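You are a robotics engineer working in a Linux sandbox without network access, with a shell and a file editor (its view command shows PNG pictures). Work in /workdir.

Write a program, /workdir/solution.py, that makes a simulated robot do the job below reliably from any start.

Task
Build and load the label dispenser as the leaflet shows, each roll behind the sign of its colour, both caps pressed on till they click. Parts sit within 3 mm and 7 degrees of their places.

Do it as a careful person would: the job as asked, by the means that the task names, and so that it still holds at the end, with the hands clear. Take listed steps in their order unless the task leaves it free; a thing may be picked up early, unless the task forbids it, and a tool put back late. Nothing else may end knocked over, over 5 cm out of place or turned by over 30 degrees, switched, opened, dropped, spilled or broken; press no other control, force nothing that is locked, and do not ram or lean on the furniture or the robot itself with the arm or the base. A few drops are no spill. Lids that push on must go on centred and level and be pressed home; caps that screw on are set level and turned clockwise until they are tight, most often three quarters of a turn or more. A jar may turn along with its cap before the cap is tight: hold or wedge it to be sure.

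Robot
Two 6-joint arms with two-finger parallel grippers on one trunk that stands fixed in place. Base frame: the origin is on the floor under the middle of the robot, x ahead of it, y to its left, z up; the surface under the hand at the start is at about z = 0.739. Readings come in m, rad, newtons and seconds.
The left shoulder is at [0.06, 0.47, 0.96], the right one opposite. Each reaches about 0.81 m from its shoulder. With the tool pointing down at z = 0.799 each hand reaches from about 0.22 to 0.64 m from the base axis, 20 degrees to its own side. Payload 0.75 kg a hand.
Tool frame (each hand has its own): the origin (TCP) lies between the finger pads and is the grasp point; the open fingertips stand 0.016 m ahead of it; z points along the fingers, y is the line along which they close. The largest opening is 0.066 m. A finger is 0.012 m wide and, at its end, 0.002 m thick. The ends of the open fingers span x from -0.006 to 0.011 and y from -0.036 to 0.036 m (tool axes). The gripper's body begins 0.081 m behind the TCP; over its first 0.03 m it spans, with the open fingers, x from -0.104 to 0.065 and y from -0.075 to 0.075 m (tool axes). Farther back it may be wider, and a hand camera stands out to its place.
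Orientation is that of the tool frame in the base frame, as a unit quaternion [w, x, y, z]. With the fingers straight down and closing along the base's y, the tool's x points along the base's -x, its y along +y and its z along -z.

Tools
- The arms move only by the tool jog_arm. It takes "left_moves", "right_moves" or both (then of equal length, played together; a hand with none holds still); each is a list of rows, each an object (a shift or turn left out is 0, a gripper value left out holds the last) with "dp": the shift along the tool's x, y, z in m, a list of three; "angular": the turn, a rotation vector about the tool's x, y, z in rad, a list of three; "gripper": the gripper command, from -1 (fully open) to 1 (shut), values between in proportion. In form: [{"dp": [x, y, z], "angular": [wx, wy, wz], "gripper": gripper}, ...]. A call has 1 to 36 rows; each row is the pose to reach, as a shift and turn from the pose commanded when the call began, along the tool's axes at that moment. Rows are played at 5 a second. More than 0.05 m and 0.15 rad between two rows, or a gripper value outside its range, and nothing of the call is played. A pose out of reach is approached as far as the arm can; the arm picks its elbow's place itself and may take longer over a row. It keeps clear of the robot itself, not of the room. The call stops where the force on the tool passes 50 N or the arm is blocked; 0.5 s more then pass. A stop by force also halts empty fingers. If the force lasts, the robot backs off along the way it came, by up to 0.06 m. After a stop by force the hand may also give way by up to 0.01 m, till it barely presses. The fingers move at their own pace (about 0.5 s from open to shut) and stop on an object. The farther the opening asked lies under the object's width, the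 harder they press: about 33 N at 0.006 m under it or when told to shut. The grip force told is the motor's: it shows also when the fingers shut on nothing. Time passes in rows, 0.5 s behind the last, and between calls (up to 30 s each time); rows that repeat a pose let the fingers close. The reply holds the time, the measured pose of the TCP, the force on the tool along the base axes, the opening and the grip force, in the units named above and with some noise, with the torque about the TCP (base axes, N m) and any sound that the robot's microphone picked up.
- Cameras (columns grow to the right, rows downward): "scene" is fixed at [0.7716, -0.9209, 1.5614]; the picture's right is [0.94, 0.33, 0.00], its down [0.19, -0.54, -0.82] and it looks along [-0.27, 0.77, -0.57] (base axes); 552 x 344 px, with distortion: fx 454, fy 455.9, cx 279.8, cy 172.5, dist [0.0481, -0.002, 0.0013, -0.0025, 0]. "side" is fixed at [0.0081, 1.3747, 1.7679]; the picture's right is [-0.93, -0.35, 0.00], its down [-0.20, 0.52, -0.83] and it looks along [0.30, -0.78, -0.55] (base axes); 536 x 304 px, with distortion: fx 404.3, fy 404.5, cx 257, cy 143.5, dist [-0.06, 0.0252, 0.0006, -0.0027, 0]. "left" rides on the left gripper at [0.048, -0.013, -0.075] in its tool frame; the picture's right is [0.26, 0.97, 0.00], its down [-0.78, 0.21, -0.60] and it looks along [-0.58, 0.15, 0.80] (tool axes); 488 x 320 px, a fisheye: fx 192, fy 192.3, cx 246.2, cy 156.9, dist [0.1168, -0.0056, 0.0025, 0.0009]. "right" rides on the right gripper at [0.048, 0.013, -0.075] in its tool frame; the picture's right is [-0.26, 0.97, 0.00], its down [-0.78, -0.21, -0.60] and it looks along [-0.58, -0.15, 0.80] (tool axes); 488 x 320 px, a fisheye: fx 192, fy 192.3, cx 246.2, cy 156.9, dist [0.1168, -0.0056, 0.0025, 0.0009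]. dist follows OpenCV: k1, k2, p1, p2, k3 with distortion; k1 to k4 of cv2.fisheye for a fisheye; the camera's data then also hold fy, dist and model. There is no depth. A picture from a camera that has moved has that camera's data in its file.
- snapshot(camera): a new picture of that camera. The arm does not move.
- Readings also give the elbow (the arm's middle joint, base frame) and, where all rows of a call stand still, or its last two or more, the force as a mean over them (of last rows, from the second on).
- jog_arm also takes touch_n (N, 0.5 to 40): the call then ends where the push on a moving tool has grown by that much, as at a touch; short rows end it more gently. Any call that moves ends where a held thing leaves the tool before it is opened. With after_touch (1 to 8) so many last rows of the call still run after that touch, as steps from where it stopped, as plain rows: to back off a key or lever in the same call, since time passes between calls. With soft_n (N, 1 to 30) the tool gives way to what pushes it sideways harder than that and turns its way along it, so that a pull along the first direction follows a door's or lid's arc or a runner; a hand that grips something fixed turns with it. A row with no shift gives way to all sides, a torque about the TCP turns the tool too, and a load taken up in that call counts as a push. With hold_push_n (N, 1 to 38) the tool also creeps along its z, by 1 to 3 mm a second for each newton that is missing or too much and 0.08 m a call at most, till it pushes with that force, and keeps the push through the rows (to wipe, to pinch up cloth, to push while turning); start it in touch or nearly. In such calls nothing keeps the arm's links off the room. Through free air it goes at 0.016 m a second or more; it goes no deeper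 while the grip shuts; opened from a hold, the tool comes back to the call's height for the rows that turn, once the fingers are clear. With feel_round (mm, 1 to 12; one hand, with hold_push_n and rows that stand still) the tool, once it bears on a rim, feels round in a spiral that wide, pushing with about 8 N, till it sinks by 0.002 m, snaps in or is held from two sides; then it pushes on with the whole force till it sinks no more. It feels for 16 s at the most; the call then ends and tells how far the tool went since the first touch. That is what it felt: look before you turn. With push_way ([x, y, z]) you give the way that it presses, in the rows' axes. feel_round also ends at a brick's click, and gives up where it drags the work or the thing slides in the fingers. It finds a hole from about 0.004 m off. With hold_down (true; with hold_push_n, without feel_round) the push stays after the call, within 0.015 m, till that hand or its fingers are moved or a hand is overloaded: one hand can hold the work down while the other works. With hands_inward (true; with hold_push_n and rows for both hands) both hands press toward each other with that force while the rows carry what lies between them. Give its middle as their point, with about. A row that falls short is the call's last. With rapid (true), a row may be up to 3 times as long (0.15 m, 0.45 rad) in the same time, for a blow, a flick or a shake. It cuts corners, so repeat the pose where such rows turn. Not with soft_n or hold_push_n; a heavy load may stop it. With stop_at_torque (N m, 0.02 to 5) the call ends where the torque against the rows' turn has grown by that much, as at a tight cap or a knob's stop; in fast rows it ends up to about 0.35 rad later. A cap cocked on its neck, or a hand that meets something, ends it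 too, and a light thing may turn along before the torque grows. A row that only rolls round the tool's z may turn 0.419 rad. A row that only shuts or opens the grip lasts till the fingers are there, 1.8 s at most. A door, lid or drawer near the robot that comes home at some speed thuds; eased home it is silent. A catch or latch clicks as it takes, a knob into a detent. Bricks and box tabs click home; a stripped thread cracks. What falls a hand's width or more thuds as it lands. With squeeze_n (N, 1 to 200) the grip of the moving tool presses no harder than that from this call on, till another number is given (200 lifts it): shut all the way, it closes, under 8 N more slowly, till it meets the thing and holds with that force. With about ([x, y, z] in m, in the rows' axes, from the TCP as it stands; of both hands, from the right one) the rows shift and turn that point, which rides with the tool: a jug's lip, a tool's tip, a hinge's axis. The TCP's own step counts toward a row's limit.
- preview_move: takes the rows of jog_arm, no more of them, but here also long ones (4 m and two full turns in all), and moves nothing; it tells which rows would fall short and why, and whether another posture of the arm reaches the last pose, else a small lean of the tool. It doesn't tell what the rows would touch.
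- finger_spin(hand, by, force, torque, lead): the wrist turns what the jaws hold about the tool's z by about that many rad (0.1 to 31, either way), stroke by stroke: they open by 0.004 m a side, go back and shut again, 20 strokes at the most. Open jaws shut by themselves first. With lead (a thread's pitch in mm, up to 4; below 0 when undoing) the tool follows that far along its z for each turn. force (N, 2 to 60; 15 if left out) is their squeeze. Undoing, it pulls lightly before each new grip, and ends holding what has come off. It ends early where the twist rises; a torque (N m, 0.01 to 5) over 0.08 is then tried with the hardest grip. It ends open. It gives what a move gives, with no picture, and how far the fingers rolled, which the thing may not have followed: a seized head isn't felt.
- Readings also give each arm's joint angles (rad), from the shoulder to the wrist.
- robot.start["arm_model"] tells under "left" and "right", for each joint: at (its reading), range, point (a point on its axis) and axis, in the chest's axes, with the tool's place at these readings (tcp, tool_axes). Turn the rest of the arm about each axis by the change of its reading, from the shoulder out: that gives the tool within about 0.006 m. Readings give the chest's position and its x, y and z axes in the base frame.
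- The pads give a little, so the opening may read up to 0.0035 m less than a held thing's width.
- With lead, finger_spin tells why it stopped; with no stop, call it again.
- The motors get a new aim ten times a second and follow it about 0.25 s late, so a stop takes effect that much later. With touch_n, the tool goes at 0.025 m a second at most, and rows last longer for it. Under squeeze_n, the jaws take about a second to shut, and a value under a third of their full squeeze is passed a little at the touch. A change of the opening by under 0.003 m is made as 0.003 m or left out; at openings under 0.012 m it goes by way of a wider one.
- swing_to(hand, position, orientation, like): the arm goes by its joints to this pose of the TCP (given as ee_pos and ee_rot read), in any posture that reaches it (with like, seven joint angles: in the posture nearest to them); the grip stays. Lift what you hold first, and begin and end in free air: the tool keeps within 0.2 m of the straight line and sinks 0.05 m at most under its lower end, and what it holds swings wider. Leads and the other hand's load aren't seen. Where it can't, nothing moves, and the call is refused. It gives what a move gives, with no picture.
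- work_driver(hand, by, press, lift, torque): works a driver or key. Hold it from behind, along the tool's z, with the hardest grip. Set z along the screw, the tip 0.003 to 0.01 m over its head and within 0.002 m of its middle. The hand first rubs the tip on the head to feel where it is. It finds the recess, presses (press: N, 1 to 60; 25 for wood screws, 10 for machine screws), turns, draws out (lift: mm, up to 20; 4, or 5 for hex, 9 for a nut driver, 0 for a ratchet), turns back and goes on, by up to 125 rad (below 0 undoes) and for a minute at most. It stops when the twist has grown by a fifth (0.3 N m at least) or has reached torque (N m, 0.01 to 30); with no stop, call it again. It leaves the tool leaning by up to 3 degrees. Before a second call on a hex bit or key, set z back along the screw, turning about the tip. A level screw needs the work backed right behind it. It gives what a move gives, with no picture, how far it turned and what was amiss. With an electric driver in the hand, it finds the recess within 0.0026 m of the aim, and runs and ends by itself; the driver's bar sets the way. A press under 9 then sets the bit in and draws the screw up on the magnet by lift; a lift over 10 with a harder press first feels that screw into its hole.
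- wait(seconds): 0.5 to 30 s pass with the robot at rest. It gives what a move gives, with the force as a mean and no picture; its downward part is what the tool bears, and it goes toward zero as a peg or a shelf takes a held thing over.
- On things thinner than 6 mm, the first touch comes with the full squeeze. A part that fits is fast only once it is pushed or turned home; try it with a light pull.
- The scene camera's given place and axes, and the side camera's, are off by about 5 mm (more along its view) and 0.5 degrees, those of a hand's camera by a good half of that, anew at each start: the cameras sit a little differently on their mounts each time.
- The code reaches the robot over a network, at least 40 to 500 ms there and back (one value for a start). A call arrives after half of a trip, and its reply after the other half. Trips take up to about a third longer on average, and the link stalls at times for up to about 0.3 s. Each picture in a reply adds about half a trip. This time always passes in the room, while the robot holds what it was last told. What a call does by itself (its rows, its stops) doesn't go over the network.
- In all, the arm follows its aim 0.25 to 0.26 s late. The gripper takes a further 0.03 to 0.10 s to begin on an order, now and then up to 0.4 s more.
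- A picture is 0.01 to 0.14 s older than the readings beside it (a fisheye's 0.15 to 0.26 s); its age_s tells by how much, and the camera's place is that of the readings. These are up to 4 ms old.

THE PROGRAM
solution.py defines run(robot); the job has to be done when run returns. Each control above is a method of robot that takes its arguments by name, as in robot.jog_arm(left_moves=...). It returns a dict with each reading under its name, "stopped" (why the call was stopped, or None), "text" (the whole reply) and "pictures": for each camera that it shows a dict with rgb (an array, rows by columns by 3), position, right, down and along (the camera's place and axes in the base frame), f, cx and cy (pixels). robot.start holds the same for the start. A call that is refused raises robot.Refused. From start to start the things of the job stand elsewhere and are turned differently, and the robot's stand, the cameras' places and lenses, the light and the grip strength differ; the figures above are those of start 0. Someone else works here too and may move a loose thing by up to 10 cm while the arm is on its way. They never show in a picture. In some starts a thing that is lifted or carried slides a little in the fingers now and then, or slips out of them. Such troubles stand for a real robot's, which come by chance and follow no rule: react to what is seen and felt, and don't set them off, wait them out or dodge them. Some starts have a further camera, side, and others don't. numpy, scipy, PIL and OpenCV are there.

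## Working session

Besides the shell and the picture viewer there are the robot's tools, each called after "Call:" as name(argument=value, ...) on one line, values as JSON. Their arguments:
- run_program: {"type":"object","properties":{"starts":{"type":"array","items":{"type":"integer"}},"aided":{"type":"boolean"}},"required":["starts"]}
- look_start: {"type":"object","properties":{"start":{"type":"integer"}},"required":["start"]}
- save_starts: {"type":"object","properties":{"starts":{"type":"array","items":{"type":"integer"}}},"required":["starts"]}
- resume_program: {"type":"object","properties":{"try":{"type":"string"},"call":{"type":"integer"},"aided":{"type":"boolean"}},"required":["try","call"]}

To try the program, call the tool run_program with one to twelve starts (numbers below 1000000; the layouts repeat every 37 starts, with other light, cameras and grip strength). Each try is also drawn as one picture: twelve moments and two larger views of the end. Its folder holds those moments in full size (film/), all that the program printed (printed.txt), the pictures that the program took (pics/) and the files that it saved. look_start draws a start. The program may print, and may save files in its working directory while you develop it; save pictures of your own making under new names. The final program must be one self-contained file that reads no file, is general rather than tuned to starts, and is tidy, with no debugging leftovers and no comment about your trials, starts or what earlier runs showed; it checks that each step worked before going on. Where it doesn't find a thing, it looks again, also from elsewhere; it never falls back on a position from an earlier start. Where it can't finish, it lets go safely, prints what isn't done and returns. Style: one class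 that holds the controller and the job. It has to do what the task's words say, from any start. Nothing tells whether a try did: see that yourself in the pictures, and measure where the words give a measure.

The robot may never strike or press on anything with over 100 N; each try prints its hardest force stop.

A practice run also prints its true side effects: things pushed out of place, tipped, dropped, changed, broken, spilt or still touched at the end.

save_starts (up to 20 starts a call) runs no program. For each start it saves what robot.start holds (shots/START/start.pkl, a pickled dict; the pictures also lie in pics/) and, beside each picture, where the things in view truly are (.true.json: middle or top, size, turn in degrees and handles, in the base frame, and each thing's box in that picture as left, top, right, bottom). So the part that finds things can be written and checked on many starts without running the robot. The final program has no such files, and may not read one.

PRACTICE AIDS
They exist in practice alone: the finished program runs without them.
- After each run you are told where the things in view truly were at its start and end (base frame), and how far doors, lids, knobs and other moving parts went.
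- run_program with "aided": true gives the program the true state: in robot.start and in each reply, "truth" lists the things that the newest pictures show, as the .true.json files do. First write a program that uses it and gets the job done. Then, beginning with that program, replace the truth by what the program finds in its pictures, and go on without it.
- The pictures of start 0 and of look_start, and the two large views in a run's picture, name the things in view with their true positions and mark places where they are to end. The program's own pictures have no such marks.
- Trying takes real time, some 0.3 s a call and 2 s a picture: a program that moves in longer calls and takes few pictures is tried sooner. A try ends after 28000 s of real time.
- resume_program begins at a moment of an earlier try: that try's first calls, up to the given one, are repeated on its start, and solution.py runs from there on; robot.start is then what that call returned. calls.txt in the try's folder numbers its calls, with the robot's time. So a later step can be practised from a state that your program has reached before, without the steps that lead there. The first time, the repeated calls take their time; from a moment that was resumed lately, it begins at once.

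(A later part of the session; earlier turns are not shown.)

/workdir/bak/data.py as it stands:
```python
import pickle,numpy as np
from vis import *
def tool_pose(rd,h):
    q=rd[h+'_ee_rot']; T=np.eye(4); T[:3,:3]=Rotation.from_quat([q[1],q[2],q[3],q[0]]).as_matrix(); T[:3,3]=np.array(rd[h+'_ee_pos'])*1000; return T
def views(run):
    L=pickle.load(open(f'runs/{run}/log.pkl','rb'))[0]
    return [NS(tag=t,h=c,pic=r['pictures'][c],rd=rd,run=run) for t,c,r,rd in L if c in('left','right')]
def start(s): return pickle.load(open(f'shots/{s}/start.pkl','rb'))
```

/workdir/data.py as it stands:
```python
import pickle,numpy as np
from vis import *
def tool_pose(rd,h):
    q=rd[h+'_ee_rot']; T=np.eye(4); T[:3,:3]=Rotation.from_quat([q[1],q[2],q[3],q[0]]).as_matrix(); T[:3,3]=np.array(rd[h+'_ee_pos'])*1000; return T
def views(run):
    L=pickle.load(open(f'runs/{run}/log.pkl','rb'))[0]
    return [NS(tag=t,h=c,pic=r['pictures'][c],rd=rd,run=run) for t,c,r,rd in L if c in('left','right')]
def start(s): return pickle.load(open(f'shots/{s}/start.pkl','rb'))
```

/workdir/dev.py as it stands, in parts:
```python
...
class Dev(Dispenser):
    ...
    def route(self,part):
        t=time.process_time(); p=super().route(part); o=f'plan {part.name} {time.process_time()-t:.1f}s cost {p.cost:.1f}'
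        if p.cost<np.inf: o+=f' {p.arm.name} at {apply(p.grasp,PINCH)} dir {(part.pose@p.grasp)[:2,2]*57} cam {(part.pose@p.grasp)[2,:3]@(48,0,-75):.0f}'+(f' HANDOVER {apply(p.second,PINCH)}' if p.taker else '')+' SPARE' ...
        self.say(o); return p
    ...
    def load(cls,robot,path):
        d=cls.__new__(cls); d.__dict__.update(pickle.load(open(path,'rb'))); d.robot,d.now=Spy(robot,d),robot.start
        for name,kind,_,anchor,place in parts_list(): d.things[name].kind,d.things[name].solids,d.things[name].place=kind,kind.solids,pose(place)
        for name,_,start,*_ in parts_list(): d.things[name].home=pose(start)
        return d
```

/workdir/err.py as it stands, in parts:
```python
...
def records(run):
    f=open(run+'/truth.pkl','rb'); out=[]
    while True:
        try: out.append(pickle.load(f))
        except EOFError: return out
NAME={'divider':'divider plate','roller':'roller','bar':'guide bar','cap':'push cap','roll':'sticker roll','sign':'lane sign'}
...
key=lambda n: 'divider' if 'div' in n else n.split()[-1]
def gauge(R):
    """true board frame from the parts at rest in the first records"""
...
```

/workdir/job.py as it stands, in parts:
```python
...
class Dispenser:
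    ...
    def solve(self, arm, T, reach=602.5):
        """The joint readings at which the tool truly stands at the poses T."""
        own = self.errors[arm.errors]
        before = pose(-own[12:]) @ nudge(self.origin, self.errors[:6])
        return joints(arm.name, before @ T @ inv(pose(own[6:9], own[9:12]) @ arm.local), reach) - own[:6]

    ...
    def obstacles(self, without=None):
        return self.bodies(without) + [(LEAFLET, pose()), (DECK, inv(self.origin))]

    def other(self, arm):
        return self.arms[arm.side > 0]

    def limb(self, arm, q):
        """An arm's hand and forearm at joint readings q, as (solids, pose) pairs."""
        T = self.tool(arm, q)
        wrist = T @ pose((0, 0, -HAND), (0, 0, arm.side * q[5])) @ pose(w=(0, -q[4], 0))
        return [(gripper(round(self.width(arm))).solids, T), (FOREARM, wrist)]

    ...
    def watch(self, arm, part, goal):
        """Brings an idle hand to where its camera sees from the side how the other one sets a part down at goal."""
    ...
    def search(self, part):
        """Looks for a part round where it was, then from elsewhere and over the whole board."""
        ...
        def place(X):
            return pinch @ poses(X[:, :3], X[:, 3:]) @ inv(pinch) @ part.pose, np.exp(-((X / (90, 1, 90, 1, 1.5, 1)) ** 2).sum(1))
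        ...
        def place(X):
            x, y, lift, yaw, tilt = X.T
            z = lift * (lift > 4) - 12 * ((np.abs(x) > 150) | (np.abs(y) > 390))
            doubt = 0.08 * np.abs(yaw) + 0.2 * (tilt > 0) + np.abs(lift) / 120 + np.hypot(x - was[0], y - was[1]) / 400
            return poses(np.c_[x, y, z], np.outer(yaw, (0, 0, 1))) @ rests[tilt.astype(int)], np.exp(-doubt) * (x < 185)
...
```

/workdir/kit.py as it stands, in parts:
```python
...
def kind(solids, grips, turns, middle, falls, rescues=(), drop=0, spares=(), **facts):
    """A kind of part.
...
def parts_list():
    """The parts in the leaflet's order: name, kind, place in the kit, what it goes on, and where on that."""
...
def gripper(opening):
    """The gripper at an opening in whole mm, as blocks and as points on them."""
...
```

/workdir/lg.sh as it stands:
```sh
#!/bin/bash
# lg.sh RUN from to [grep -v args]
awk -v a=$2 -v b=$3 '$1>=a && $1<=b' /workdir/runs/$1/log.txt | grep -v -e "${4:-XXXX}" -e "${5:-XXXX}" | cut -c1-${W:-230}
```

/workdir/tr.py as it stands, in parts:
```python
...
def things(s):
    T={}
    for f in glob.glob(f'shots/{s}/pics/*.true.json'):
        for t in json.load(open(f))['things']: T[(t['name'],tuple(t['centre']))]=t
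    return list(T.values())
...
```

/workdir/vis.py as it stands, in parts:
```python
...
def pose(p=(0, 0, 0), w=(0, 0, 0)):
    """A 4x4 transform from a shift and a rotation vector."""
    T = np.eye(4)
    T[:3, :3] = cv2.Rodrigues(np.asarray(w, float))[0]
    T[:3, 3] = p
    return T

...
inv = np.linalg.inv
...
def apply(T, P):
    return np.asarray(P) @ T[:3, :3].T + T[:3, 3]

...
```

View /workdir/v/a.png

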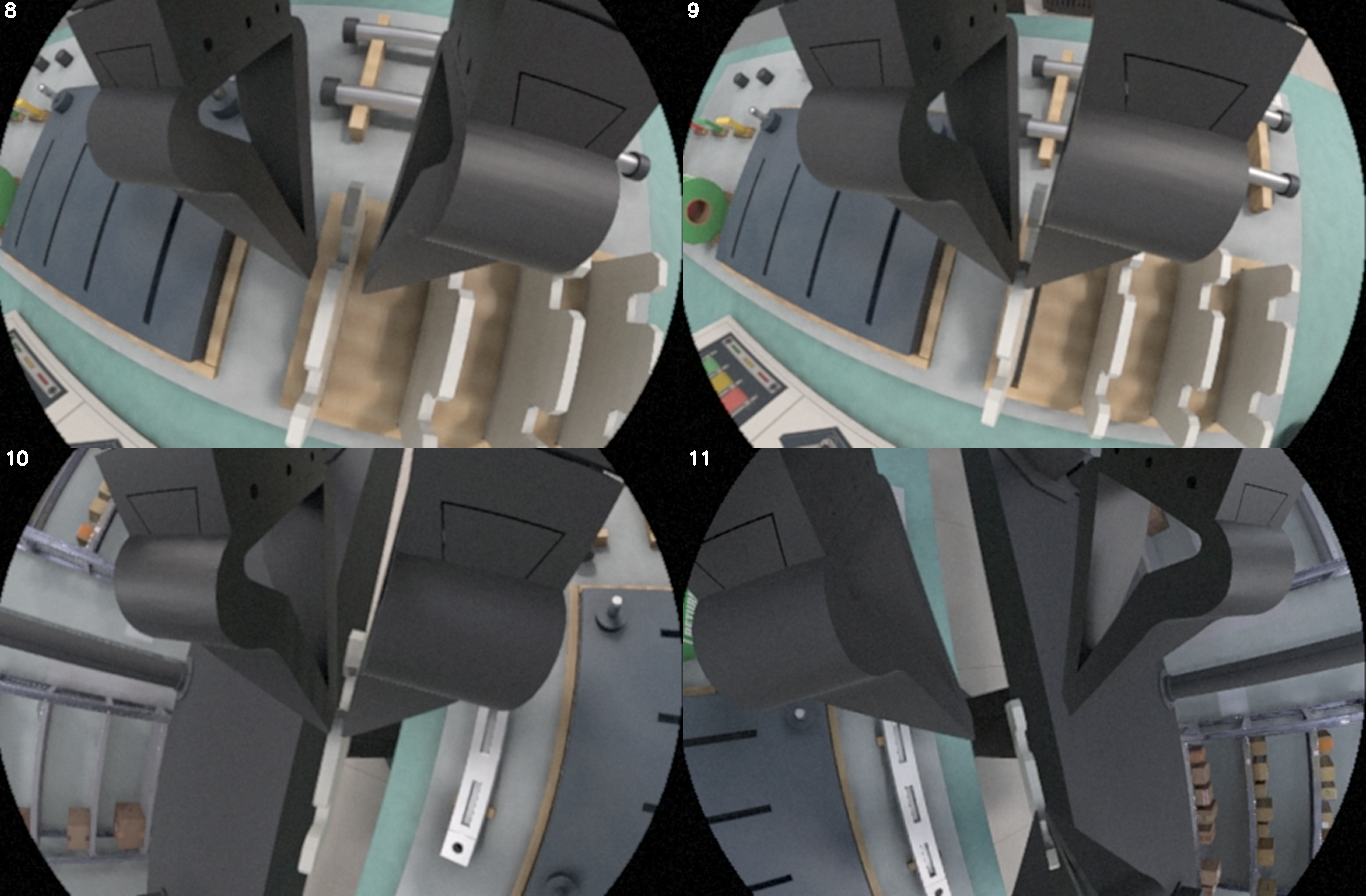

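```bash
cd /workdir && cat t_find.py fake.py; grep -h -e TROUBLE -e SEEK -e TIGHT -e NOVANT -e TEXT -e INSPECTED -e "SUNK False" -e "SEAT.*False" -e "sight.*False" runs/021_start{2,3,4,6,7,10,12,15,16,20}/log.txt /dev/null -H | sed 's/runs.021_start//; s/.log.txt//' | grep -v "heard: snap" | cut -c1-200
```

```text
from fake import *
import time,re
tot=bad=0
for run in sorted(glob.glob(f'runs/{sys.argv[1]}*')):
  R=err.records(run); G=err.gauge(R); was={}; seen=set()
  for l in open(run+'/log.txt'):
    m=re.search(r'DROP (.*?) \d+ \[(.*)\]',l)
    if m: was[m[1]]=np.array(m[2].split(),float)
    m=re.search(r'SEEK (.*) loose \w+ (\[.*?\])',l)
    if not m or m[1] in seen or (len(sys.argv)>2 and sys.argv[2] not in m[1]): continue
    name,ns=m[1],eval(m[2]); d,views,ds=rebuild(run[5:],ns); p=d.things[name]
    w=was.get(name,apply(p.home,p.kind.middle)); p.pose=pose((w[0],w[1],0)); log=[]
    tr=[t for x in ds for t in x.truth if t['name']==err.NAME[err.key(name)]]
    others=[apply(q.pose,q.kind.middle) for q in d.parts if q is not p and err.key(q.name)==err.key(name)]
    pos=lambda t: apply(inv(G),np.array(t['centre'])*1000)
    t=min(tr,key=lambda t:np.linalg.norm((pos(t)-w)[:2])+100*any(np.linalg.norm(pos(t)-o)<6 for o in others))
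    c=d.confirm
    def spy(v,p_,cands,s): log.extend(f'{x:.1f}/{d.fit(v,p_,T_,pose(apply(T_,p_.kind.middle)),s,7).match:.2f}/{np.linalg.norm(apply(T_,p_.kind.middle)-pos(t)):.0f}' for T_,x in cands[:4]); return c(v,p_,cands,s)
    if 'V' in os.environ: d.confirm=spy
    ok=d.seek_loose(views,p,130); e=apply(p.pose,(0,0,err.MID[err.key(name)]))-pos(t)
    tilt=np.degrees(np.arcsin(abs(p.pose[2,1])) if 'roll' in name else np.arccos(p.pose[2,2])); tt=t.get('tilt',0)
    good=ok and np.linalg.norm(e)<3 and (abs(tilt-tt)<6 or 'roll' in name); tot+=1; seen.add(name)
    if not good: bad+=1; print(run[9:],name,ns,ok,'true',pos(t),tt,'err',e if ok else '',round(tilt),*log)
print(bad,'bad of',tot)
# a Dispenser rebuilt from kept views
from show import *
import err
np.set_printoptions(suppress=True,precision=1,linewidth=200)
def rebuild(run,ns):
    ds=[load(run,n) for n in ns]; d=Dispenser.__new__(Dispenser); last=ds[-1]
    d.things={n:NS(name=n,solids=SOL[n],pose=T,holder=None,done=False) for n,T in last.state.items()}; d.parts=[]
    for n,k,s,a,p in parts_list(): t=d.things[n]; t.kind,t.anchor,t.place,t.home=k,a,pose(p),pose(s); d.parts.append(t)
    d.arms=[NS(name=h,T=T,part=None) for h,(T,w) in zip(('left','right'),last.tools)]; d.tool=lambda arm,q=None: arm.T
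    return d,[scene(x)[0] for x in ds],ds
def f6(d): return f'[{d[0]:.1f} {d[1]:.1f} {d[2]:.1f} | {d[3]*1e3:.0f} {d[4]*1e3:.0f} {d[5]*1e3:.0f}]'
2:27     sight divider 1 False 74 0.30 [0.3 -0.1 0.3 | 1 -7 -1] 87 0.43 [-6.4 -1.5 4.2 | 30 -53 24] at [72.9 192.0 50.9 | 2 7 0]
2:27   SEEK divider 1 held False [9] [8.1, 8.1, 8.1] mid [ 73.1 192.   76.9]  2 7 0]
2:43     sight divider 1 False 91 0.48 [-1.2 0.2 1.0 | 1 -16 1] 94 0.50 [-3.4 0.1 1.2 | 1 -23 -2] at [-212.5 31.2 154.8 | -559 663 -1566]
2:43   SEEK divider 1 held False [13] [0.0, -0.1, -0.1] mid [-194.4   28.9  173.4]  -559 663 -1566]
2:84     sight divider 2 False 87 0.48 [0.5 0.5 0.0 | -6 5 -1] 94 0.45 [0.1 0.4 -1.3 | -4 45 -4] at [-205.1 31.3 154.8 | -434 534 -1842]
2:84   SEEK divider 2 held False [26] [1.0, 1.0, 1.0] mid [-191.2   27.4  176.4]  -434 534 -1842]
2:86     sight divider 2 False 89 0.48 [0.6 0.3 -0.1 | -3 4 0] 94 0.45 [1.2 0.4 -0.9 | 2 23 -3] at [-205.1 31.3 154.8 | -434 534 -1842]
2:92     sight divider 2 False 91 0.43 [-0.6 0.1 0.5 | 1 5 0] 91 0.43 [-2.7 0.1 -0.3 | 2 17 -2] at [-204.4 31.4 153.4 | -433 533 -1842]
2:92   SEEK divider 2 held False [28] [0.2, 0.2, 0.2] mid [-190.5   27.5  175. ]  -433 533 -1842]
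2:275     sight left cap False 40 0.00 [-0.0 -0.0 0.0 | 0 -0 0] 34 0.27 [-9.6 1.9 0.0 | -0 -0 0] at [-100.0 -200.0 0.0 | 0 0 0]
2:275 TROUBLE Setback('the left cap is not where it was') 
2:281   SEEK left cap loose True [93, 94] [9.4, 9.2, 9.2] mid [-114.  -183.1    9.5]  0 -0 -55]
2:325     sight right cap False 36 0.08 [0.1 -0.4 -0.0 | 0 0 0] 36 0.19 [-10.0 3.3 0.1 | -0 0 0] at [-100.0 -270.0 0.0 | 0 0 0]
2:325 TROUBLE Setback('the right cap is not where it was') 
2:331   SEEK right cap loose True [108, 109] [9.5, 9.3, 9.2] mid [-113.1 -262.     9.6]  0 -0 126]
2:493   SEAT green roll False 231 0.73 [0.5 2.2 0.2 | 0 -0 1] 231 0.75 [0.7 2.4 0.3 | 6 0 3]
2:493 TROUBLE Setback('no hand can bring the green roll to its place') 
2:501   SEEK green roll loose True [159, 160] [9.1, 8.8, 8.7] mid [ 64.5 -57.6  82.3]  2 -1 -6]
2:501   SEAT green roll False 291 0.80 [0.4 2.2 0.5 | 0 -0 -3] 291 0.80 [0.6 2.2 0.6 | 1 -4 -7]
2:501 TROUBLE Setback('no hand can bring the green roll to its place') 
2:507   SEEK green roll loose True [161, 162] [8.9, 8.7, 8.7] mid [ 64.9 -57.6  82.3]  4 13 -7]
2:507   SEAT green roll False 295 0.78 [0.4 2.2 0.5 | 0 -0 -3] 295 0.78 [0.7 2.2 0.7 | 2 -5 -9]
2:549     sight yellow sign False 55 0.50 [0.2 -0.3 -0.0 | 0 -0 -1] 41 0.30 [2.6 -0.3 -0.1 | -0 0 6] at [-20.1 -190.4 -0.0 | 0 0 2]
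2:616   SEAT green roll False 339 0.63 [-0.1 2.0 -0.0 | -1 0 -3] 339 0.63 [-0.1 1.8 -0.2 | -7 2 -6]
2:616 INSPECTED []
3:82     sight divider 2 False 86 0.41 [0.3 0.1 -0.2 | 3 2 2] 94 0.51 [1.0 2.1 -0.8 | 42 1 8] at [-128.3 47.8 167.2 | -1000 415 -1474]
3:186   NOVANTAGE right [ -87.2 -383.1  222.1] 0.7s
3:241   NOVANTAGE left [-148.3  494.7  224.2] 0.5s
3:271   NOVANTAGE left [-148.6  495.1  224.5] 0.5s
3:310   NOVANTAGE left [-147.8  494.3  222.7] 0.5s
3:348   TIGHT right -8 [ 60.3   0.4 161.6]
3:442   NOVANTAGE left [-148.6  494.   222.6] 0.6s
3:499   NOVANTAGE left [-149.   495.4  222.1] 0.6s
3:523 INSPECTED []
4:92     sight divider 2 False 101 0.47 [0.1 -0.2 -0.1 | 3 -0 -1] 100 0.50 [-0.3 0.2 0.1 | 9 7 -5] at [-225.2 91.2 161.6 | -619 591 -1427]
4:189     sight divider 4 False 74 0.41 [-0.0 0.0 -0.2 | 0 2 1] 73 0.50 [-1.4 -1.1 -0.7 | 31 91 6] at [73.1 328.2 52.3 | 5 9 4]
4:189   SEEK divider 4 held False [54] [6.5, 6.4, 6.4] mid [ 73.3 328.1  78.3]  5 9 4]
4:236     sight far roller False 8 0.45 [0.0 -0.0 -0.1 | 0 -1 0] 8 0.44 [-0.0 -0.1 -0.3 | 1 2 2] at [-99.6 259.4 69.3 | -1 3 4]
4:236   SEEK far roller held False [69] [9.2, 7.6, 7.1] mid [-99.6 259.4  69.3]  -1 3 4]
4:258   SEAT far roller False 47 0.70 [0.1 1.9 0.0 | 0 -0 -0] 47 0.74 [0.2 1.8 0.5 | -1 -0 -1]
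4:268     sight far roller False 16 0.49 [0.2 -0.0 0.1 | 0 13 1] 16 0.52 [0.9 -0.2 -0.3 | 3 23 8] at [90.3 0.6 103.9 | 2 5 -12]
4:268   SEEK far roller held False [80] [11.0, 10.3, 10.0] mid [ 90.3   0.6 103.9]  2 5 -12]
4:395     sight right cap False 36 0.09 [0.6 -0.9 -0.0 | 0 0 0] 36 0.28 [-7.1 3.7 0.0 | -0 -1 -0] at [-100.0 -270.0 0.0 | 0 0 0]
4:395 TROUBLE Setback('the right cap is not where it was') 
4:399   SEEK right cap loose True [124, 125] [8.4, 8.1, 8.0] mid [-108.1 -258.9    9.2]  -0 0 -38]
4:470   SEAT yellow roll False 312 0.84 [0.1 1.8 1.0 | -1 -0 -1] 312 0.84 [0.0 1.8 1.3 | -4 4 -1]
4:573     sight red sign False 63 0.42 [-0.0 -0.1 0.0 | 0 -0 0] 63 0.43 [0.1 1.7 0.1 | -1 -4 2] at [-20.0 -340.2 -0.0 | 0 -0 -2]
4:637     sight green sign False 65 0.47 [0.0 0.0 0.0 | 0 -0 -2] 65 0.49 [0.1 0.1 0.1 | 0 -2 -7] at [-20.1 -265.2 -0.0 | 0 0 -2]
4:672 INSPECTED []
6:35     sight divider 1 False 90 0.46 [0.1 -0.2 -0.1 | 2 0 -3] 98 0.58 [-0.3 3.8 0.4 | 74 5 -3] at [-246.3 -24.3 158.2 | -559 474 -1490]
6:83     sight divider 2 False 109 0.43 [-0.2 -0.0 -0.8 | 0 -11 0] 109 0.43 [-1.0 -0.0 -1.2 | 2 11 -2] at [-265.5 -19.5 155.8 | -1133 412 -1436]
6:83   SEEK divider 2 held False [25] [-1.7, -1.9, -2.2] mid [-244.5  -10.2  167.8]  -1133 412 -1436]
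6:211   SEAT far roller False 68 0.82 [-0.4 2.5 -0.0 | -0 0 -1] 68 0.82 [-0.7 2.5 -0.3 | -4 -0 -4]
6:241   SEAT far roller False 66 0.90 [-0.3 1.9 -0.0 | -0 0 -1] 66 0.94 [-0.7 1.7 0.0 | -5 0 -3]
6:273   SEAT far roller False 69 0.89 [-0.0 1.8 0.0 | -0 0 -0] 69 0.92 [-0.0 1.8 0.1 | -4 -0 -3]
6:521     sight green roll False 137 0.09 [0.8 0.4 0.0 | -0 -0 1] 140 0.23 [0.3 9.3 0.8 | -0 0 24] at [85.0 -180.0 34.5 | 0 0 0]
6:521 TROUBLE Setback('the green roll is not where it was') 
6:527   SEEK green roll loose True [169, 170] [14.3, 13.6, 13.4] mid [  85.1 -209.2   35.6]  2 3 28]
6:566     sight red sign False 61 0.48 [0.2 -0.1 -0.0 | -0 0 1] 61 0.36 [1.0 -1.4 0.1 | 1 -5 30] at [-20.1 -340.2 0.0 | -0 0 1]
6:645     sight green sign False 57 0.48 [-0.0 -0.0 -0.0 | 0 -0 -1] 57 0.48 [0.0 -0.0 -0.1 | 0 -2 -5] at [-19.8 -265.1 -0.0 | -0 0 1]
6:681 INSPECTED []
7:29     sight divider 1 False 77 0.47 [0.6 0.0 -0.1 | 2 2 -0] 77 0.47 [0.6 0.1 0.1 | 3 1 -2] at [71.7 193.3 49.3 | 8 10 3]
7:29   SEEK divider 1 held False [9] [9.4, 9.2, 9.1] mid [ 72.  193.1  75.3]  8 10 3]
7:110     sight divider 3 False 57 0.50 [-0.3 0.0 0.0 | -0 0 0] 57 0.50 [-0.6 0.1 0.8 | -0 26 -2] at [75.2 283.0 52.5 | 2 2 -4]
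7:110   SEEK divider 3 held False [35] [6.3, 6.2, 6.1] mid [ 75.3 282.9  78.5]  2 2 -4]
7:143     sight divider 4 False 62 0.25 [-0.2 0.0 -0.4 | 1 9 0] 60 0.27 [-0.0 0.1 -0.4 | 11 6 -3] at [75.6 328.4 54.5 | 2 0 -5]
7:143   SEEK divider 4 held False [46] [1.5, 1.5, 1.2] mid [ 75.6 328.3  80.5]  2 0 -5]
7:179   NOVANTAGE right [-189.9 -472.7  226.6] 0.7s
7:193     sight far roller False 8 0.46 [-0.0 -0.0 0.0 | 0 1 0] 8 0.46 [-0.1 -0.0 0.0 | 0 1 1] at [89.3 3.2 55.3 | 8 -517 3]
7:193   SEEK far roller held True [62, 63] [9.1, 8.5, 8.3] mid [92.9  7.4 48.9]  60 -517 17]
7:193   SUNK False [2.9 7.4 -2.2 | 53 0 32]
7:195   NOVANTAGE right [-189.7 -470.6  225. ] 0.8s
7:215   SEAT far roller False 21 0.11 [0.0 -0.1 0.0 | 0 0 -0] 19 0.57 [-1.2 -0.5 -3.2 | -27 -0 26]
7:223   SEEK far roller loose True [72, 73] [9.7, 9.4, 9.2] mid [90.2 -3.4 56.8]  62 0 5]
7:297   NOVANTAGE right [-190.5 -473.4  225.1] 0.5s
7:372   NOVANTAGE left [-146.3  405.3  224.4] 0.5s
7:492   SEAT red roll False 250 0.78 [-0.2 -2.6 0.5 | -0 0 -1] 251 0.75 [-0.3 -2.9 0.9 | -12 1 -6]
7:492 TROUBLE Setback('no hand can bring the red roll to its place') 
7:500   SEEK red roll loose True [157, 158] [10.0, 9.8, 9.6] mid [64.1 57.8 82.2]  -1 -3 5]
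7:500   SEAT red roll False 296 0.88 [0.0 -2.3 0.5 | -0 -0 1] 296 0.89 [-0.0 -2.3 0.6 | -2 -3 2]
7:547     sight red sign False 55 0.50 [0.0 -0.2 0.0 | 0 -0 1] 55 0.57 [1.7 -0.3 0.1 | 0 3 15] at [-19.9 -340.3 -0.0 | 0 -0 1]
7:644   SEAT red roll False 147 0.73 [-0.6 -2.5 0.1 | 1 -0 -1] 147 0.70 [-1.1 -2.4 1.0 | 7 2 -3]
7:644 INSPECTED []
10:28     sight divider 1 False 97 0.46 [-0.3 0.0 0.1 | -1 1 0] 97 0.45 [-0.9 0.2 1.1 | -1 15 -2] at [73.3 193.0 50.4 | 5 9 2]
10:28   SEEK divider 1 held False [9] [6.1, 6.1, 5.8] mid [ 73.5 192.8  76.4]  5 9 2]
10:37     sight divider 1 False 116 0.49 [0.5 -0.3 -0.2 | 5 4 -2] 116 0.49 [0.5 -0.2 -1.0 | 8 8 -2] at [-152.9 -34.0 152.8 | -358 987 -1289]
10:141     sight divider 4 False 60 0.29 [-0.3 0.0 -0.4 | 2 -0 0] 60 0.39 [-0.1 -0.1 -0.5 | 13 -5 -0] at [74.9 328.7 52.5 | 4 0 4]
10:141   SEEK divider 4 held False [46] [2.0, 1.9, 1.8] mid [ 74.9 328.6  78.5]  4 0 4]
10:174   NOVANTAGE right [ -89.6 -468.5  229.4] 0.7s
10:203   NOVANTAGE right [ -90.5 -467.3  228.6] 0.7s
10:228   NOVANTAGE right [ -90.5 -467.3  228.6] 0.5s
10:299   NOVANTAGE left [-189.7  405.2  229. ] 0.5s
10:508     sight green sign False 63 0.45 [0.0 0.1 0.0 | 0 -0 -1] 63 0.49 [0.2 0.2 0.1 | 0 -4 -5] at [-19.9 -265.2 -0.0 | 0 -0 -2]
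10:513   NOVANTAGE left [-189.   406.3  228. ] 0.6s
10:536 INSPECTED []
12:59     sight divider 2 False 58 0.47 [-0.2 -0.0 0.3 | -0 -4 -0] 57 0.50 [-1.2 -0.9 0.4 | 48 18 10] at [75.4 237.6 53.5 | 7 3 -8]
12:59   SEEK divider 2 held False [20] [4.6, 4.5, 4.4] mid [ 75.5 237.4  79.5]  7 3 -8]
12:90     sight divider 3 False 72 0.41 [-0.4 0.0 -0.0 | 1 -2 -0] 72 0.40 [-0.4 0.0 0.3 | 4 -0 0] at [74.0 282.7 54.8 | 1 3 3]
12:90   SEEK divider 3 held False [31] [0.0, 0.0, -0.1] mid [ 74.  282.7  80.8]  1 3 3]
12:120     sight divider 4 False 63 0.25 [0.2 0.0 -0.1 | 1 5 -0] 63 0.26 [0.4 0.0 0.0 | 4 0 1] at [74.0 327.8 53.8 | 2 1 1]
12:120   SEEK divider 4 held False [42] [1.1, 1.0, 0.9] mid [ 74.  327.8  79.8]  2 1 1]
12:217   NOVANTAGE right [-234.9 -513.9  244.7] 0.5s
12:250   NOVANTAGE right [-234.9 -513.1  244.7] 0.5s
12:282     sight right cap False 35 0.00 [0.0 0.0 0.0 | 0 0 0] 35 0.09 [-3.8 -1.3 -0.0 | 0 -0 0] at [-100.0 -270.0 0.0 | 0 0 0]
12:282 TROUBLE Setback('the right cap is not where it was') 
12:287   SEEK right cap loose True [97, 98] [8.5, 8.3, 8.1] mid [-119.1 -267.1    9.5]  0 0 -11]
12:512     sight yellow sign False 61 0.48 [-0.0 0.0 -0.0 | 0 0 -1] 61 0.48 [-0.0 0.1 -0.2 | -0 0 -2] at [-20.0 -190.4 -0.0 | 0 0 1]
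12:578 INSPECTED []
15:43     sight divider 1 False 91 0.45 [-0.5 0.0 0.0 | -1 -18 1] 91 0.45 [-0.7 0.0 -0.5 | -3 -23 4] at [-137.2 33.0 155.1 | -454 549 -1813]
15:43   SEEK divider 1 held False [13] [0.0, 0.0, 0.0] mid [-122.7   29.3  176.3]  -454 549 -1813]
15:90     sight divider 2 False 91 0.43 [-0.3 0.0 -0.1 | -1 -15 1] 91 0.44 [-0.2 0.0 -0.6 | -2 -25 3] at [-139.7 32.7 155.8 | -454 534 -1814]
15:90   SEEK divider 2 held False [28] [0.0, 0.0, 0.0] mid [-125.4   29.2  177.2]  -454 534 -1814]
15:153     sight divider 4 False 77 0.38 [-0.0 0.0 0.2 | 1 7 0] 70 0.34 [-0.2 0.0 0.4 | 10 14 -1] at [76.3 326.3 56.2 | -4 -6 -1]
15:153   SEEK divider 4 held False [50] [5.9, 5.5, 5.4] mid [ 76.1 326.4  82.2]  -4 -6 -1]
15:187   NOVANTAGE right [-163.5 -411.8  241.1] 0.8s
15:214   NOVANTAGE right [-162.9 -410.5  240.2] 0.7s
15:243   NOVANTAGE left [-113.9  467.4  245.5] 0.5s
15:373   SEAT yellow roll False 306 0.82 [0.3 2.5 1.0 | -1 -0 -1] 298 0.84 [0.1 2.5 1.5 | -4 0 -2]
15:472   SEAT green roll False 252 0.72 [-0.7 2.1 0.5 | 0 -0 -2] 258 0.70 [-1.3 2.5 0.5 | 15 -3 -6]
15:472 TROUBLE Setback('no hand can bring the green roll to its place') 
15:481   SEEK green roll loose True [160, 161] [7.2, 7.1, 7.1] mid [ 65.5 -57.5  82.4]  3 -3 -2]
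15:481   SEAT green roll False 263 0.84 [0.8 2.3 0.7 | -0 0 -2] 263 0.84 [1.1 2.2 1.1 | 2 -2 -8]
15:481 TROUBLE Setback('no hand can bring the green roll to its place') 
15:487   SEEK green roll loose True [162, 163] [7.6, 7.4, 7.3] mid [ 65.3 -57.6  82.4]  2 1 -3]
15:487   SEAT green roll False 264 0.80 [0.8 2.2 0.7 | 0 -0 -2] 264 0.84 [1.2 2.1 1.0 | 1 -4 -11]
15:492     sight red sign False 60 0.49 [-0.1 -0.1 0.0 | 0 -0 -0] 60 0.60 [0.5 1.3 0.3 | 1 -8 14] at [-19.9 -340.1 0.0 | -0 -0 -1]
15:554     sight green sign False 60 0.49 [0.0 0.0 -0.0 | -0 0 0] 60 0.49 [0.0 0.1 -0.0 | -0 1 1] at [-20.0 -265.1 -0.0 | -0 0 -2]
15:559   NOVANTAGE left [-117.8  468.6  241.8] 0.6s
15:585   SEAT divider 3 False 48 0.43 [-0.0 0.0 -0.0 | 2 -0 -0] 51 0.43 [0.1 0.1 -2.3 | 21 -48 -14]
15:585   SEAT divider 4 False 24 0.43 [0.0 -0.0 0.0 | 1 0 0] 24 0.50 [0.3 0.2 3.4 | -2 22 -1]
15:592 INSPECTED []
16:85     sight divider 2 False 103 0.46 [1.8 -0.4 0.1 | -20 5 2] 100 0.50 [3.0 -1.2 -2.2 | -33 -28 3] at [-106.5 74.8 156.0 | -411 533 -1898]
16:85   SEEK divider 2 held False [26] [1.6, 1.6, 1.6] mid [-93.1  70.4 177.8]  -411 533 -1898]
16:87     sight divider 2 False 95 0.49 [0.2 -0.8 0.0 | -20 2 2] 96 0.50 [0.9 -1.5 -0.1 | -33 17 2] at [-106.5 74.8 156.0 | -411 533 -1898]
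16:158     sight divider 4 False 75 0.36 [0.4 -0.0 0.1 | 1 1 -1] 75 0.36 [0.4 -0.0 0.1 | 5 2 -2] at [74.5 325.7 54.8 | -4 1 -10]
16:158   SEEK divider 4 held False [50] [5.9, 5.6, 5.6] mid [ 74.5 325.8  80.8]  -4 1 -10]
16:193   NOVANTAGE right [-165.5 -366.1  225.4] 0.7s
16:222   NOVANTAGE right [-164.9 -365.2  225. ] 0.7s
16:249   NOVANTAGE left [-52.2 506.6 228.3] 0.5s
16:313     sight right cap False 36 0.00 [0.0 0.0 0.0 | 0 0 0] 36 0.00 [0.0 0.0 0.0 | 0 0 0] at [-100.0 -270.0 0.0 | 0 0 0]
16:313 TROUBLE Setback('the right cap is not where it was') 
16:318   SEEK right cap loose True [105, 106] [4.5, 4.5, 4.5] mid [ -67.8 -202.8    8.5]  -0 -0 163]
16:462   NOVANTAGE left [-52.7 505.9 225.8] 0.6s
16:520   NOVANTAGE left [-52.2 505.7 226.1] 0.6s
16:543 INSPECTED []
20:90     sight divider 2 False 85 0.49 [-0.5 0.0 -0.0 | 1 16 -2] 85 0.49 [-1.3 -0.1 0.7 | 1 29 -2] at [-171.7 23.5 152.1 | -375 1042 -1416]
20:90   SEEK divider 2 held False [28] [-0.2, -0.2, -0.5] mid [-151.8   14.2  166.1]  -375 1042 -1416]
20:93   NOVANTAGE left [-116.9  465.3  219.2] 0.7s
20:159     sight divider 4 False 74 0.39 [-0.0 0.0 0.0 | 1 4 0] 73 0.37 [-0.2 0.1 0.2 | 12 14 -1] at [76.4 326.3 55.0 | -3 1 -5]
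20:159   SEEK divider 4 held False [50] [7.0, 6.7] mid [ 76.4 326.4  81. ]  -3 1 -5]
20:192   NOVANTAGE right [-190.4 -411.4  219.6] 0.7s
20:250   NOVANTAGE left [-115.6  464.5  221.6] 0.5s
20:274     sight left cap False 37 0.00 [0.0 0.0 0.0 | 0 0 0] 37 0.00 [0.0 0.0 0.0 | 0 0 0] at [-100.0 -200.0 0.0 | 0 0 0]
20:274 TROUBLE Setback('the left cap is not where it was') 
20:279   SEEK left cap loose True [93, 94] [5.6, 5.5, 5.3] mid [-128.4 -126.4    9.8]  -0 -0 -377]
20:482     sight red sign False 57 0.49 [-0.0 -0.0 -0.0 | 0 -0 -0] 57 0.56 [1.7 1.3 0.0 | -0 2 16] at [-20.1 -340.1 0.0 | 0 -0 0]
20:548     sight green sign False 63 0.49 [0.0 0.1 -0.0 | -0 0 -1] 63 0.49 [0.1 0.1 0.0 | 0 -1 -1] at [-20.0 -265.3 0.0 | 0 0 -0]
20:553   NOVANTAGE left [-118.2  465.9  218.1] 0.6s
20:578 INSPECTED []
```

```bash
cd /workdir && cat > t_rel.py <<'E'
from err import *
import re
for run in sorted(glob.glob(f'runs/{sys.argv[1]}*')):
    R=records(run); G=gauge(R); L=open(run+'/log.txt').read().split('\n'); by={r[0]:r for r in R}; o=''
    def tru(c,n):
        for k in (c,c-1):
            if k not in by: continue
            m=by[k][5][n][:3,3]; c_=[apply(inv(G),np.array(t['centre'])*1000) for t in by[k][3] or [] if t['name']==NAME[key(n)]]
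            if c_:
                p=min(c_,key=lambda p:np.linalg.norm(p-m))
                if np.linalg.norm(p-m)<20: return p[1],m[1]
        return np.nan,np.nan
    sunk=None
    for l in L:
        if 'SUNK True' in l: sunk=int(l.split()[0])
        m=re.search(r'plan (.*?) \S+s cost \S+ (\w+)',l)
        if m: hand=m[2][0]
        m=re.search(r'SEAT (.*'+sys.argv[2]+r') (True|False)',l)
        if m and sunk:
            n=m[1]; c=int(l.split()[0]); y=[p for nn,_,_,_,p in parts_list() if nn==n][0][1]
            if c-sunk<9:
                a,b=tru(sunk,n); e,_=tru(c,n); o+=f' | {n[:3]} {hand} {b-y:.1f} {a-y:.1f} > {e-y:.1f}'
        if 'SEAT' in l: sunk=None
    print(run[9:],o)
E
python3 t_rel.py 021 roll; python3 t_rel.py 021 roller; sed -n 525,535p runs/021_start32/calls.txt | cut -c1-300
```

```text
start10  | yel r 0.9 0.8 > 0.8 | red l -1.8 -1.8 > -1.8 | gre r 1.0 1.5 > 1.3
start12  | yel l -0.0 0.7 > -0.3 | red l -1.1 -1.0 > -1.0 | gre r 0.2 0.2 > 0.2
start15  | yel r 1.0 0.5 > 2.5 | yel r 0.4 0.5 > 0.5 | red r 0.1 -0.4 > 0.6 | gre r 2.2 2.5 > 2.5
start16  | yel r 0.4 -0.4 > -0.4 | red r 0.2 -0.9 > -1.0 | gre r 0.5 1.2 > -0.8
start2  | yel r 0.9 0.5 > 0.5 | red l -0.3 -0.3 > -1.3 | gre r 1.5 1.5 > 2.5
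start20  | yel r 0.1 0.5 > 0.5 | red l -1.0 -0.3 > -0.3 | gre r 0.7 1.3 > 1.3
start3  | yel r 1.5 1.4 > 1.4 | red r 0.2 0.5 > -0.5 | gre r 0.1 0.4 > -0.7
start32  | yel r 0.8 0.8 > -0.2 | red l -0.5 -0.2 > -0.2 | gre r 1.4 1.8 > 3.8
start4  | yel r 1.4 1.5 > 2.4 | yel r 0.5 0.4 > 0.4 | red r -0.9 -0.5 > -0.4 | gre r 1.7 2.4 > 1.3
start6  | yel l -1.6 -2.4 > -1.4 | red l -0.4 -0.4 > -0.4 | gre r 0.7 0.6 > 0.6
start7  | yel r -0.6 -0.5 > -0.5 | red l -1.8 -2.4 > -2.4 | gre r 1.6 1.4 > 1.4
start9 
start10  | far l -0.3 -0.3 > -0.2 | nea l -1.0 -1.2 > -1.4
start12  | far l 0.6 -0.4 > -0.3 | nea l -0.2 -0.3 > -0.3
start15  | far l 0.5 -0.7 > -0.7 | nea l 0.3 -0.2 > -0.2
start16  | far l -0.2 -1.3 > -1.4 | nea l 1.9 1.7 > 1.6
start2  | far l 0.4 0.0 > -0.1 | nea l -0.1 0.1 > 1.1
start20  | far l -0.7 -0.6 > -0.6 | nea l 0.1 -0.4 > 0.6
start3  | far l 0.1 -0.7 > -0.7 | nea l 1.3 1.5 > 1.6
start32  | far l -0.1 0.1 > -0.9 | far r -0.3 -0.5 > 0.6 | nea l 1.3 1.1 > 0.1
start4  | far r 0.2 1.0 > 2.0 | far r -0.4 -0.0 > 1.0 | nea l 0.6 0.9 > -0.1
start6  | far l 2.0 2.7 > 2.7 | far l 1.1 0.7 > 1.7 | far l 1.7 0.7 > 1.7 | nea l 1.3 1.4 > 1.4
start7  | far l 0.8 -3.7 > -3.8 | far l -0.3 -0.8 > -0.8 | nea l 1.0 0.8 > 0.8
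start9 
525 1217.2 s jog_arm
526 1218.4 s jog_arm
527 1219.5 s jog_arm
528 1219.6 s snapshot
529 1220.0 s snapshot
530 1221.5 s jog_arm
531 1222.7 s jog_arm
532 1225.4 s jog_arm
533 1225.5 s snapshot
534 1225.8 s snapshot
535 1235.5 s jog_arm
```

```bash
cd /workdir && cat t_watch.py; ./lg.sh 021_start7 170 215 | cut -c1-200; ls runs/021_start7/state_1[6-9]*
```

```text
from job import *
from data import start
from layouts import board
import time,sys
np.set_printoptions(suppress=True,precision=2,linewidth=200)
for s in map(int,sys.argv[1:]):
    st=start(s); d=Dispenser(NS(start=st)); c,a=board(s); d.origin=pose(c*1000,(0,0,a))
    for arm in d.arms: arm.window=make_view(st['pictures'][arm.name],arm.mount)
    for p in d.parts:
        while p.name in('divider 1','divider 4','far roller','guide bar','left cap','yellow roll','green roll','red sign'):
            pl=d.route(p)
            if not p.holder: p.holder,p.hold,p.width=pl.arm,inv(pl.grasp),pl.width
            elif pl.taker: p.holder,p.hold,p.width=pl.taker,inv(pl.second),pl.second_width
            else:
                g=d.things[pl.anchor].pose@pl.place@pl.turn; p.pose=pose((0,0,p.kind.depth+28))@g; pl.arm.q=d.solve(pl.arm,p.pose@pl.grasp); st[pl.arm.name+'_gripper_width']=p.width/1000
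                def tr(arm,T,o): print(p.name,arm.name,((T@arm.mount)[:3,3]-g[:3,3]).round(),T[:3,0],d.solve(arm,T),end=' ')
                d.travel=tr; t=time.time(); d.watch(d.other(pl.arm),p,g); print(round(time.time()-t,1)); break
        p.pose=d.target(p); p.holder=None
172     settle [0.8 -2.3 1.6 | 0 -3 -4] [0.6 -2.1 1.4 | 0 -3 -4] [0.5 -0.9 0.7 | -2 -5 -0]
173   look 56 l 215 0.95 [0.2 -0.2 -0.2 | 1 0 -1] base [0.1 -0.0 0.0 | -0 -0 -1] w 26.3
173     sight far roller True 32 0.97 [0.0 0.0 0.0 | 0 -0 -0] 32 0.97 [-0.1 -0.1 0.1 | 1 -0 -1] at [-98.1 260.3 16.0 | 0 0 1]
175     settle [1.8 0.5 0.8 | 0 -3 -1] [1.0 0.2 0.6 | 0 -3 -1]
178   look 57 l 226 0.99 [-0.0 0.1 0.4 | -1 1 2] base [0.1 -0.0 0.0 | -0 -0 -1] w 10.6
178     sight far roller True 18 0.92 [-0.0 0.0 -0.1 | -0 -3 0] 18 0.92 [0.1 0.0 -0.2 | -0 -3 0] at [-98.9 260.2 71.3 | -3 -2 -6]
178   TOOK far roller w 10.6 slip [0.0 0.1 0.5 | -4 -0 0]
178 plan far roller 0.0s cost 1.1 left at [0.  0.1 0.5] dir [ 0.1 -0.4] cam 75
179   NOVANTAGE right [-189.9 -472.7  226.6] 0.7s
180   look 58 r 342 0.87 [-0.2 1.9 1.3 | 2 -0 1] base [0.0 -0.0 0.0 | -0 -0 -1] w 65.8
181   look 59 l 459 0.88 [-0.4 -0.4 -0.1 | 0 0 -2] base [0.1 -0.1 0.0 | -0 -0 -0] w 10.6
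181     sight far roller True 16 0.96 [-0.1 -0.0 -0.0 | 0 -0 1] 16 0.96 [0.1 -0.0 -0.2 | -0 1 2] at [88.1 0.2 94.0 | 3 -515 -2]
183   look 60 r 347 0.88 [-0.0 0.2 0.2 | 0 0 0] base [0.1 -0.1 0.0 | -0 -0 -1] w 65.8
184   look 61 l 436 0.95 [0.3 0.1 -0.1 | 0 2 -0] base [0.0 -0.1 0.0 | -0 -0 0] w 10.6
184     sight far roller True 16 0.89 [-0.0 -0.0 -0.0 | -0 1 0] 16 0.89 [0.1 -0.0 -0.2 | -0 2 1] at [90.1 2.6 74.4 | 7 -517 4]
187     settle [0.3 1.0 0.1 | 0 2 -1] [0.5 0.8 -3.4 | 2 5 3] [0.1 0.3 -1.5 | 2 2 3]
191   LOWER 15:(-0.4 0.1 13.6 F3) 11:(0.7 -0.7 12.2 F3) 7:(1.3 -1.6 10.5 F4) P2_10:(-0.6 3.3 4.1 F-4)  5 8 3]
192   look 62 r 344 0.88 [0.0 0.1 0.1 | -0 -0 0] base [-0.0 -0.1 0.0 | -0 -0 0] w 65.8
193   look 63 l 361 0.86 [0.1 0.1 -0.2 | 1 -3 -1] base [-0.0 -0.0 0.0 | -0 -0 0] w 10.6
193     sight far roller False 8 0.46 [-0.0 -0.0 0.0 | 0 1 0] 8 0.46 [-0.1 -0.0 0.0 | 0 1 1] at [89.3 3.2 55.3 | 8 -517 3]
193   SEEK far roller held True [62, 63] [9.1, 8.5, 8.3] mid [92.9  7.4 48.9]  60 -517 17]
193   SUNK False [2.9 7.4 -2.2 | 53 0 32]
194 plan far roller 0.0s cost 1.0 left at [-0.  -3.6  8. ] dir [27.8  0.4] cam 65
195   NOVANTAGE right [-189.7 -470.6  225. ] 0.8s
196   look 64 r 345 0.89 [-0.1 0.1 0.1 | 0 -0 0] base [-0.1 -0.0 0.0 | -0 -0 0] w 65.8
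197   look 65 l 478 0.93 [-0.3 -0.3 0.7 | -2 0 1] base [0.1 -0.1 0.0 | -0 -0 1] w 10.6
197     sight far roller True 16 0.91 [0.2 0.0 -0.0 | -0 -0 -2] 16 0.97 [0.7 0.1 -0.4 | -0 3 -3] at [91.5 -0.5 96.3 | -0 -521 -1]
199   look 66 r 342 0.89 [0.0 0.1 0.1 | 0 0 0] base [0.1 -0.1 0.0 | -0 -0 1] w 65.8
200   look 67 l 507 0.86 [0.0 -0.1 -0.5 | -0 1 -1] base [0.1 -0.1 0.0 | -0 -0 1] w 10.6
200     sight far roller True 16 0.92 [0.1 0.0 0.0 | -0 2 -0] 16 0.92 [0.1 0.0 -0.2 | -0 4 -1] at [90.2 -1.1 77.6 | -9 -522 2]
204     settle [-0.8 0.5 0.1 | 4 -2 -7] [0.7 1.4 -2.2 | -2 4 5] [-0.9 -0.9 -0.3 | 2 1 0] [0.2 0.3 0.0 | -3 -2 -0]
208   LOWER 15:(-0.4 -0.5 12.6 F1) 11:(0.2 0.3 11.3 F4) 8:(0.6 0.5 8.2 F3) 6:(0.9 0.9 6.0 F2)  4 -5 -7]
209   look 68 r 341 0.89 [0.0 0.0 0.1 | -0 -0 -0] base [0.1 -0.1 0.0 | -0 -0 1] w 65.8
210   look 69 l 390 0.89 [-0.0 0.2 0.0 | 2 -1 -1] base [0.0 -0.1 0.0 | -0 -0 1] w 10.6
210     sight far roller True 14 0.61 [0.2 0.0 0.1 | -0 9 -2] 14 0.84 [-0.5 -0.1 -0.7 | 0 -24 3] at [90.9 0.6 56.9 | -6 -530 -6]
210   SUNK True [0.9 0.6 5.8 | -5 -0 -8]
214   look 70 r 340 0.89 [0.0 0.0 0.0 | -0 0 0] base [-0.0 -0.1 0.0 | -0 -0 1] w 65.8
215   look 71 l 620 0.92 [0.1 0.0 0.2 | -1 0 -1] base [0.0 -0.1 0.0 | -0 -0 1] w 18.5
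215   SEAT far roller False 21 0.11 [0.0 -0.1 0.0 | 0 0 -0] 19 0.57 [-1.2 -0.5 -3.2 | -27 -0 26]
runs/021_start7/state_164.pkl
runs/021_start7/state_178.pkl
runs/021_start7/state_18.pkl
runs/021_start7/state_194.pkl
```

```bash
cd /workdir && cat > st.py <<'E'
from dev import *
from data import start
np.set_printoptions(suppress=True,precision=2,linewidth=200)
def state(run,n):
    s=int(run.split('start')[1]); st=dict(start(s%37)); d=Dev.load(NS(start=st),f'runs/{run}/state_{n}.pkl'); d.say=lambda *a:print(*a)
    for a in d.arms: st[a.name+'_gripper_width']=(a.part.width-1 if a.part else a.opening)/1000; a.window.free=a.window.free.astype(np.float32)
    return d
E
cat > t_nov.py <<'E'
from st import *
for a in sys.argv[1:]:
    run,n=a.split(':'); d=state('021_start'+run,n)
    arm=[a for a in d.arms if a.part][0]; p=arm.part; pl=d.route(p); g=d.things[pl.anchor].pose@pl.place@pl.turn
    p.pose=pose((0,0,p.kind.depth+28))@g; arm.q=d.solve(arm,p.pose@inv(p.hold))
    way=d.way; ms=[]
    def spy(a,T,o):
        w=way(a,T,o); pts=gripper(66).points; partner=d.limb(arm,arm.q)
        ms.append((round(w.merit),round(d.gap(a,d.solve(a,T),pts,partner,99.)),round(d.gap(a,a.q,pts,d.obstacles(),99.)),round(d.gap(a,d.solve(a,T),pts,d.obstacles(),99.)))); return w
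    d.way=spy; d.play=lambda *a,**k: print('played')
    gap=d.gap; rooms=[]
    def g2(a,q,P,b,l):
        r=gap(a,q,P,b,l)
        if l==55: rooms.append((round(r),int(np.argmin([gap(a,q,P,[x],l) for x in b]))))
        return r
    d.gap=g2; d.watch(d.other(arm),p,g); print(ms); print(rooms)
E
python3 t_nov.py 7:178 3:240 16:461 2>&1 | cut -c1-900; ls runs/021_start3/state_[2345]* runs/021_start16/state_[45]*
```

```text
plan far roller 0.0s cost 1.1 left at [0.   0.15 0.48] dir [ 0.12 -0.4 ] cam 75
  NOVANTAGE right [-189.89 -472.73  226.56] 2.6s
[]
[(-3, 7), (-3, 18), (-7, 18), (-14, 18), (-26, 18), (-27, 22), (-6, 7), (-15, 18), (-33, 20), (-34, 18), (-11, 18), (-14, 18), (-26, 18), (-27, 20), (-10, 18), (-15, 18), (-1, 18), (5, 20), (-3, 20), (-2, 20), (-2, 18), (13, 11), (-30, 19), (-38, 19), (-1, 18), (-7, 18), (-37, 19), (-3, 22), (-26, 20), (3, 18), (-15, 18), (3, 2), (-2, 11), (-26, 18), (-14, 20), (-36, 19), (-35, 21), (-28, 19), (-34, 19), (-36, 19), (-8, 20), (-36, 19), (-33, 22), (-3, 12), (-10, 18), (-22, 11), (-27, 16), (-34, 21), (4, 18), (-14, 20), (10, 18), (-36, 21), (-11, 22), (3, 20), (-27, 20), (-6, 20), (-8, 18), (-8, 18), (-15, 19), (-3, 18)]
plan guide bar 0.0s cost 0.0 right at [-0.16 -1.15  8.04] dir [ 0.41 -0.65] cam 76
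  NOVANTAGE left [-148.33  494.71  224.19] 1.7s
[]
[(-43, 17), (-59, 17), (-52, 17), (-14, 17), (-15, 17), (-45, 17), (-10, 18), (-59, 17), (-30, 17), (-3, 17), (-15, 17), (-12, 18), (-17, 17), (-11, 17), (-12, 18), (-38, 17), (-25, 18), (-5, 18), (-17, 17), (2, 17), (-32, 17), (-52, 17), (-66, 17), (-60, 17), (-35, 17), (-26, 18), (-1, 17), (-10, 17), (-34, 17), (-47, 17), (-50, 17), (-37, 17), (1, 17), (-12, 18), (-10, 18), (-21, 17), (-24, 17), (6, 17), (-33, 17), (-11, 18), (-13, 18), (-48, 17), (-8, 17), (-30, 17), (-8, 22), (-30, 20), (-10, 18), (-8, 17), (14, 17), (-15, 17), (-13, 17), (-9, 22), (-33, 20), (-31, 19), (-14, 18), (-1, 18), (-30, 18), (-9, 22), (-17, 18), (11, 17)]
plan red sign 0.0s cost 0.4 right at [-0.04  0.22 24.4 ] dir [0.15 4.73] cam 79
  NOVANTAGE left [-52.7  505.94 225.89] 1.8s
[]
[(-27, 17), (-36, 17), (-54, 17), (-48, 17), (-18, 17), (-42, 17), (-27, 17), (-54, 17), (-41, 17), (-2, 17), (-24, 17), (-15, 17), (-2, 18), (-22, 17), (-27, 18), (-51, 17), (-39, 17), (-13, 17), (-27, 18), (-13, 17), (-17, 17), (-3, 17), (-58, 17), (-40, 17), (-50, 17), (-60, 17), (-41, 17), (-2, 18), (-24, 18), (-12, 17), (-36, 17), (-53, 17), (-42, 17), (-14, 17), (-56, 17), (1, 18), (3, 18), (-13, 17), (-30, 17), (-37, 17), (-33, 17), (-22, 17), (9, 18), (-12, 22), (-13, 22), (-23, 19), (-34, 17), (-42, 17), (-27, 17), (-10, 22), (-32, 19), (-22, 20), (-20, 17), (-28, 17), (-26, 17), (-9, 17), (-32, 17), (-12, 18), (-15, 22), (-16, 18)]
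runs/021_start16/state_415.pkl
runs/021_start16/state_425.pkl
runs/021_start16/state_43.pkl
runs/021_start16/state_449.pkl
runs/021_start16/state_461.pkl
runs/021_start16/state_478.pkl
runs/021_start16/state_489.pkl
runs/021_start16/state_508.pkl
runs/021_start16/state_519.pkl
runs/021_start16/state_537.pkl
runs/021_start3/state_203.pkl
runs/021_start3/state_212.pkl
runs/021_start3/state_230.pkl
runs/021_start3/state_240.pkl
runs/021_start3/state_261.pkl
runs/021_start3/state_269.pkl
runs/021_start3/state_27.pkl
runs/021_start3/state_300.pkl
runs/021_start3/state_309.pkl
runs/021_start3/state_338.pkl
runs/021_start3/state_347.pkl
runs/021_start3/state_368.pkl
runs/021_start3/state_378.pkl
runs/021_start3/state_398.pkl
runs/021_start3/state_407.pkl
runs/021_start3/state_42.pkl
runs/021_start3/state_429.pkl
runs/021_start3/state_441.pkl
runs/021_start3/state_462.pkl
runs/021_start3/state_470.pkl
runs/021_start3/state_489.pkl
runs/021_start3/state_498.pkl
runs/021_start3/state_515.pkl
```

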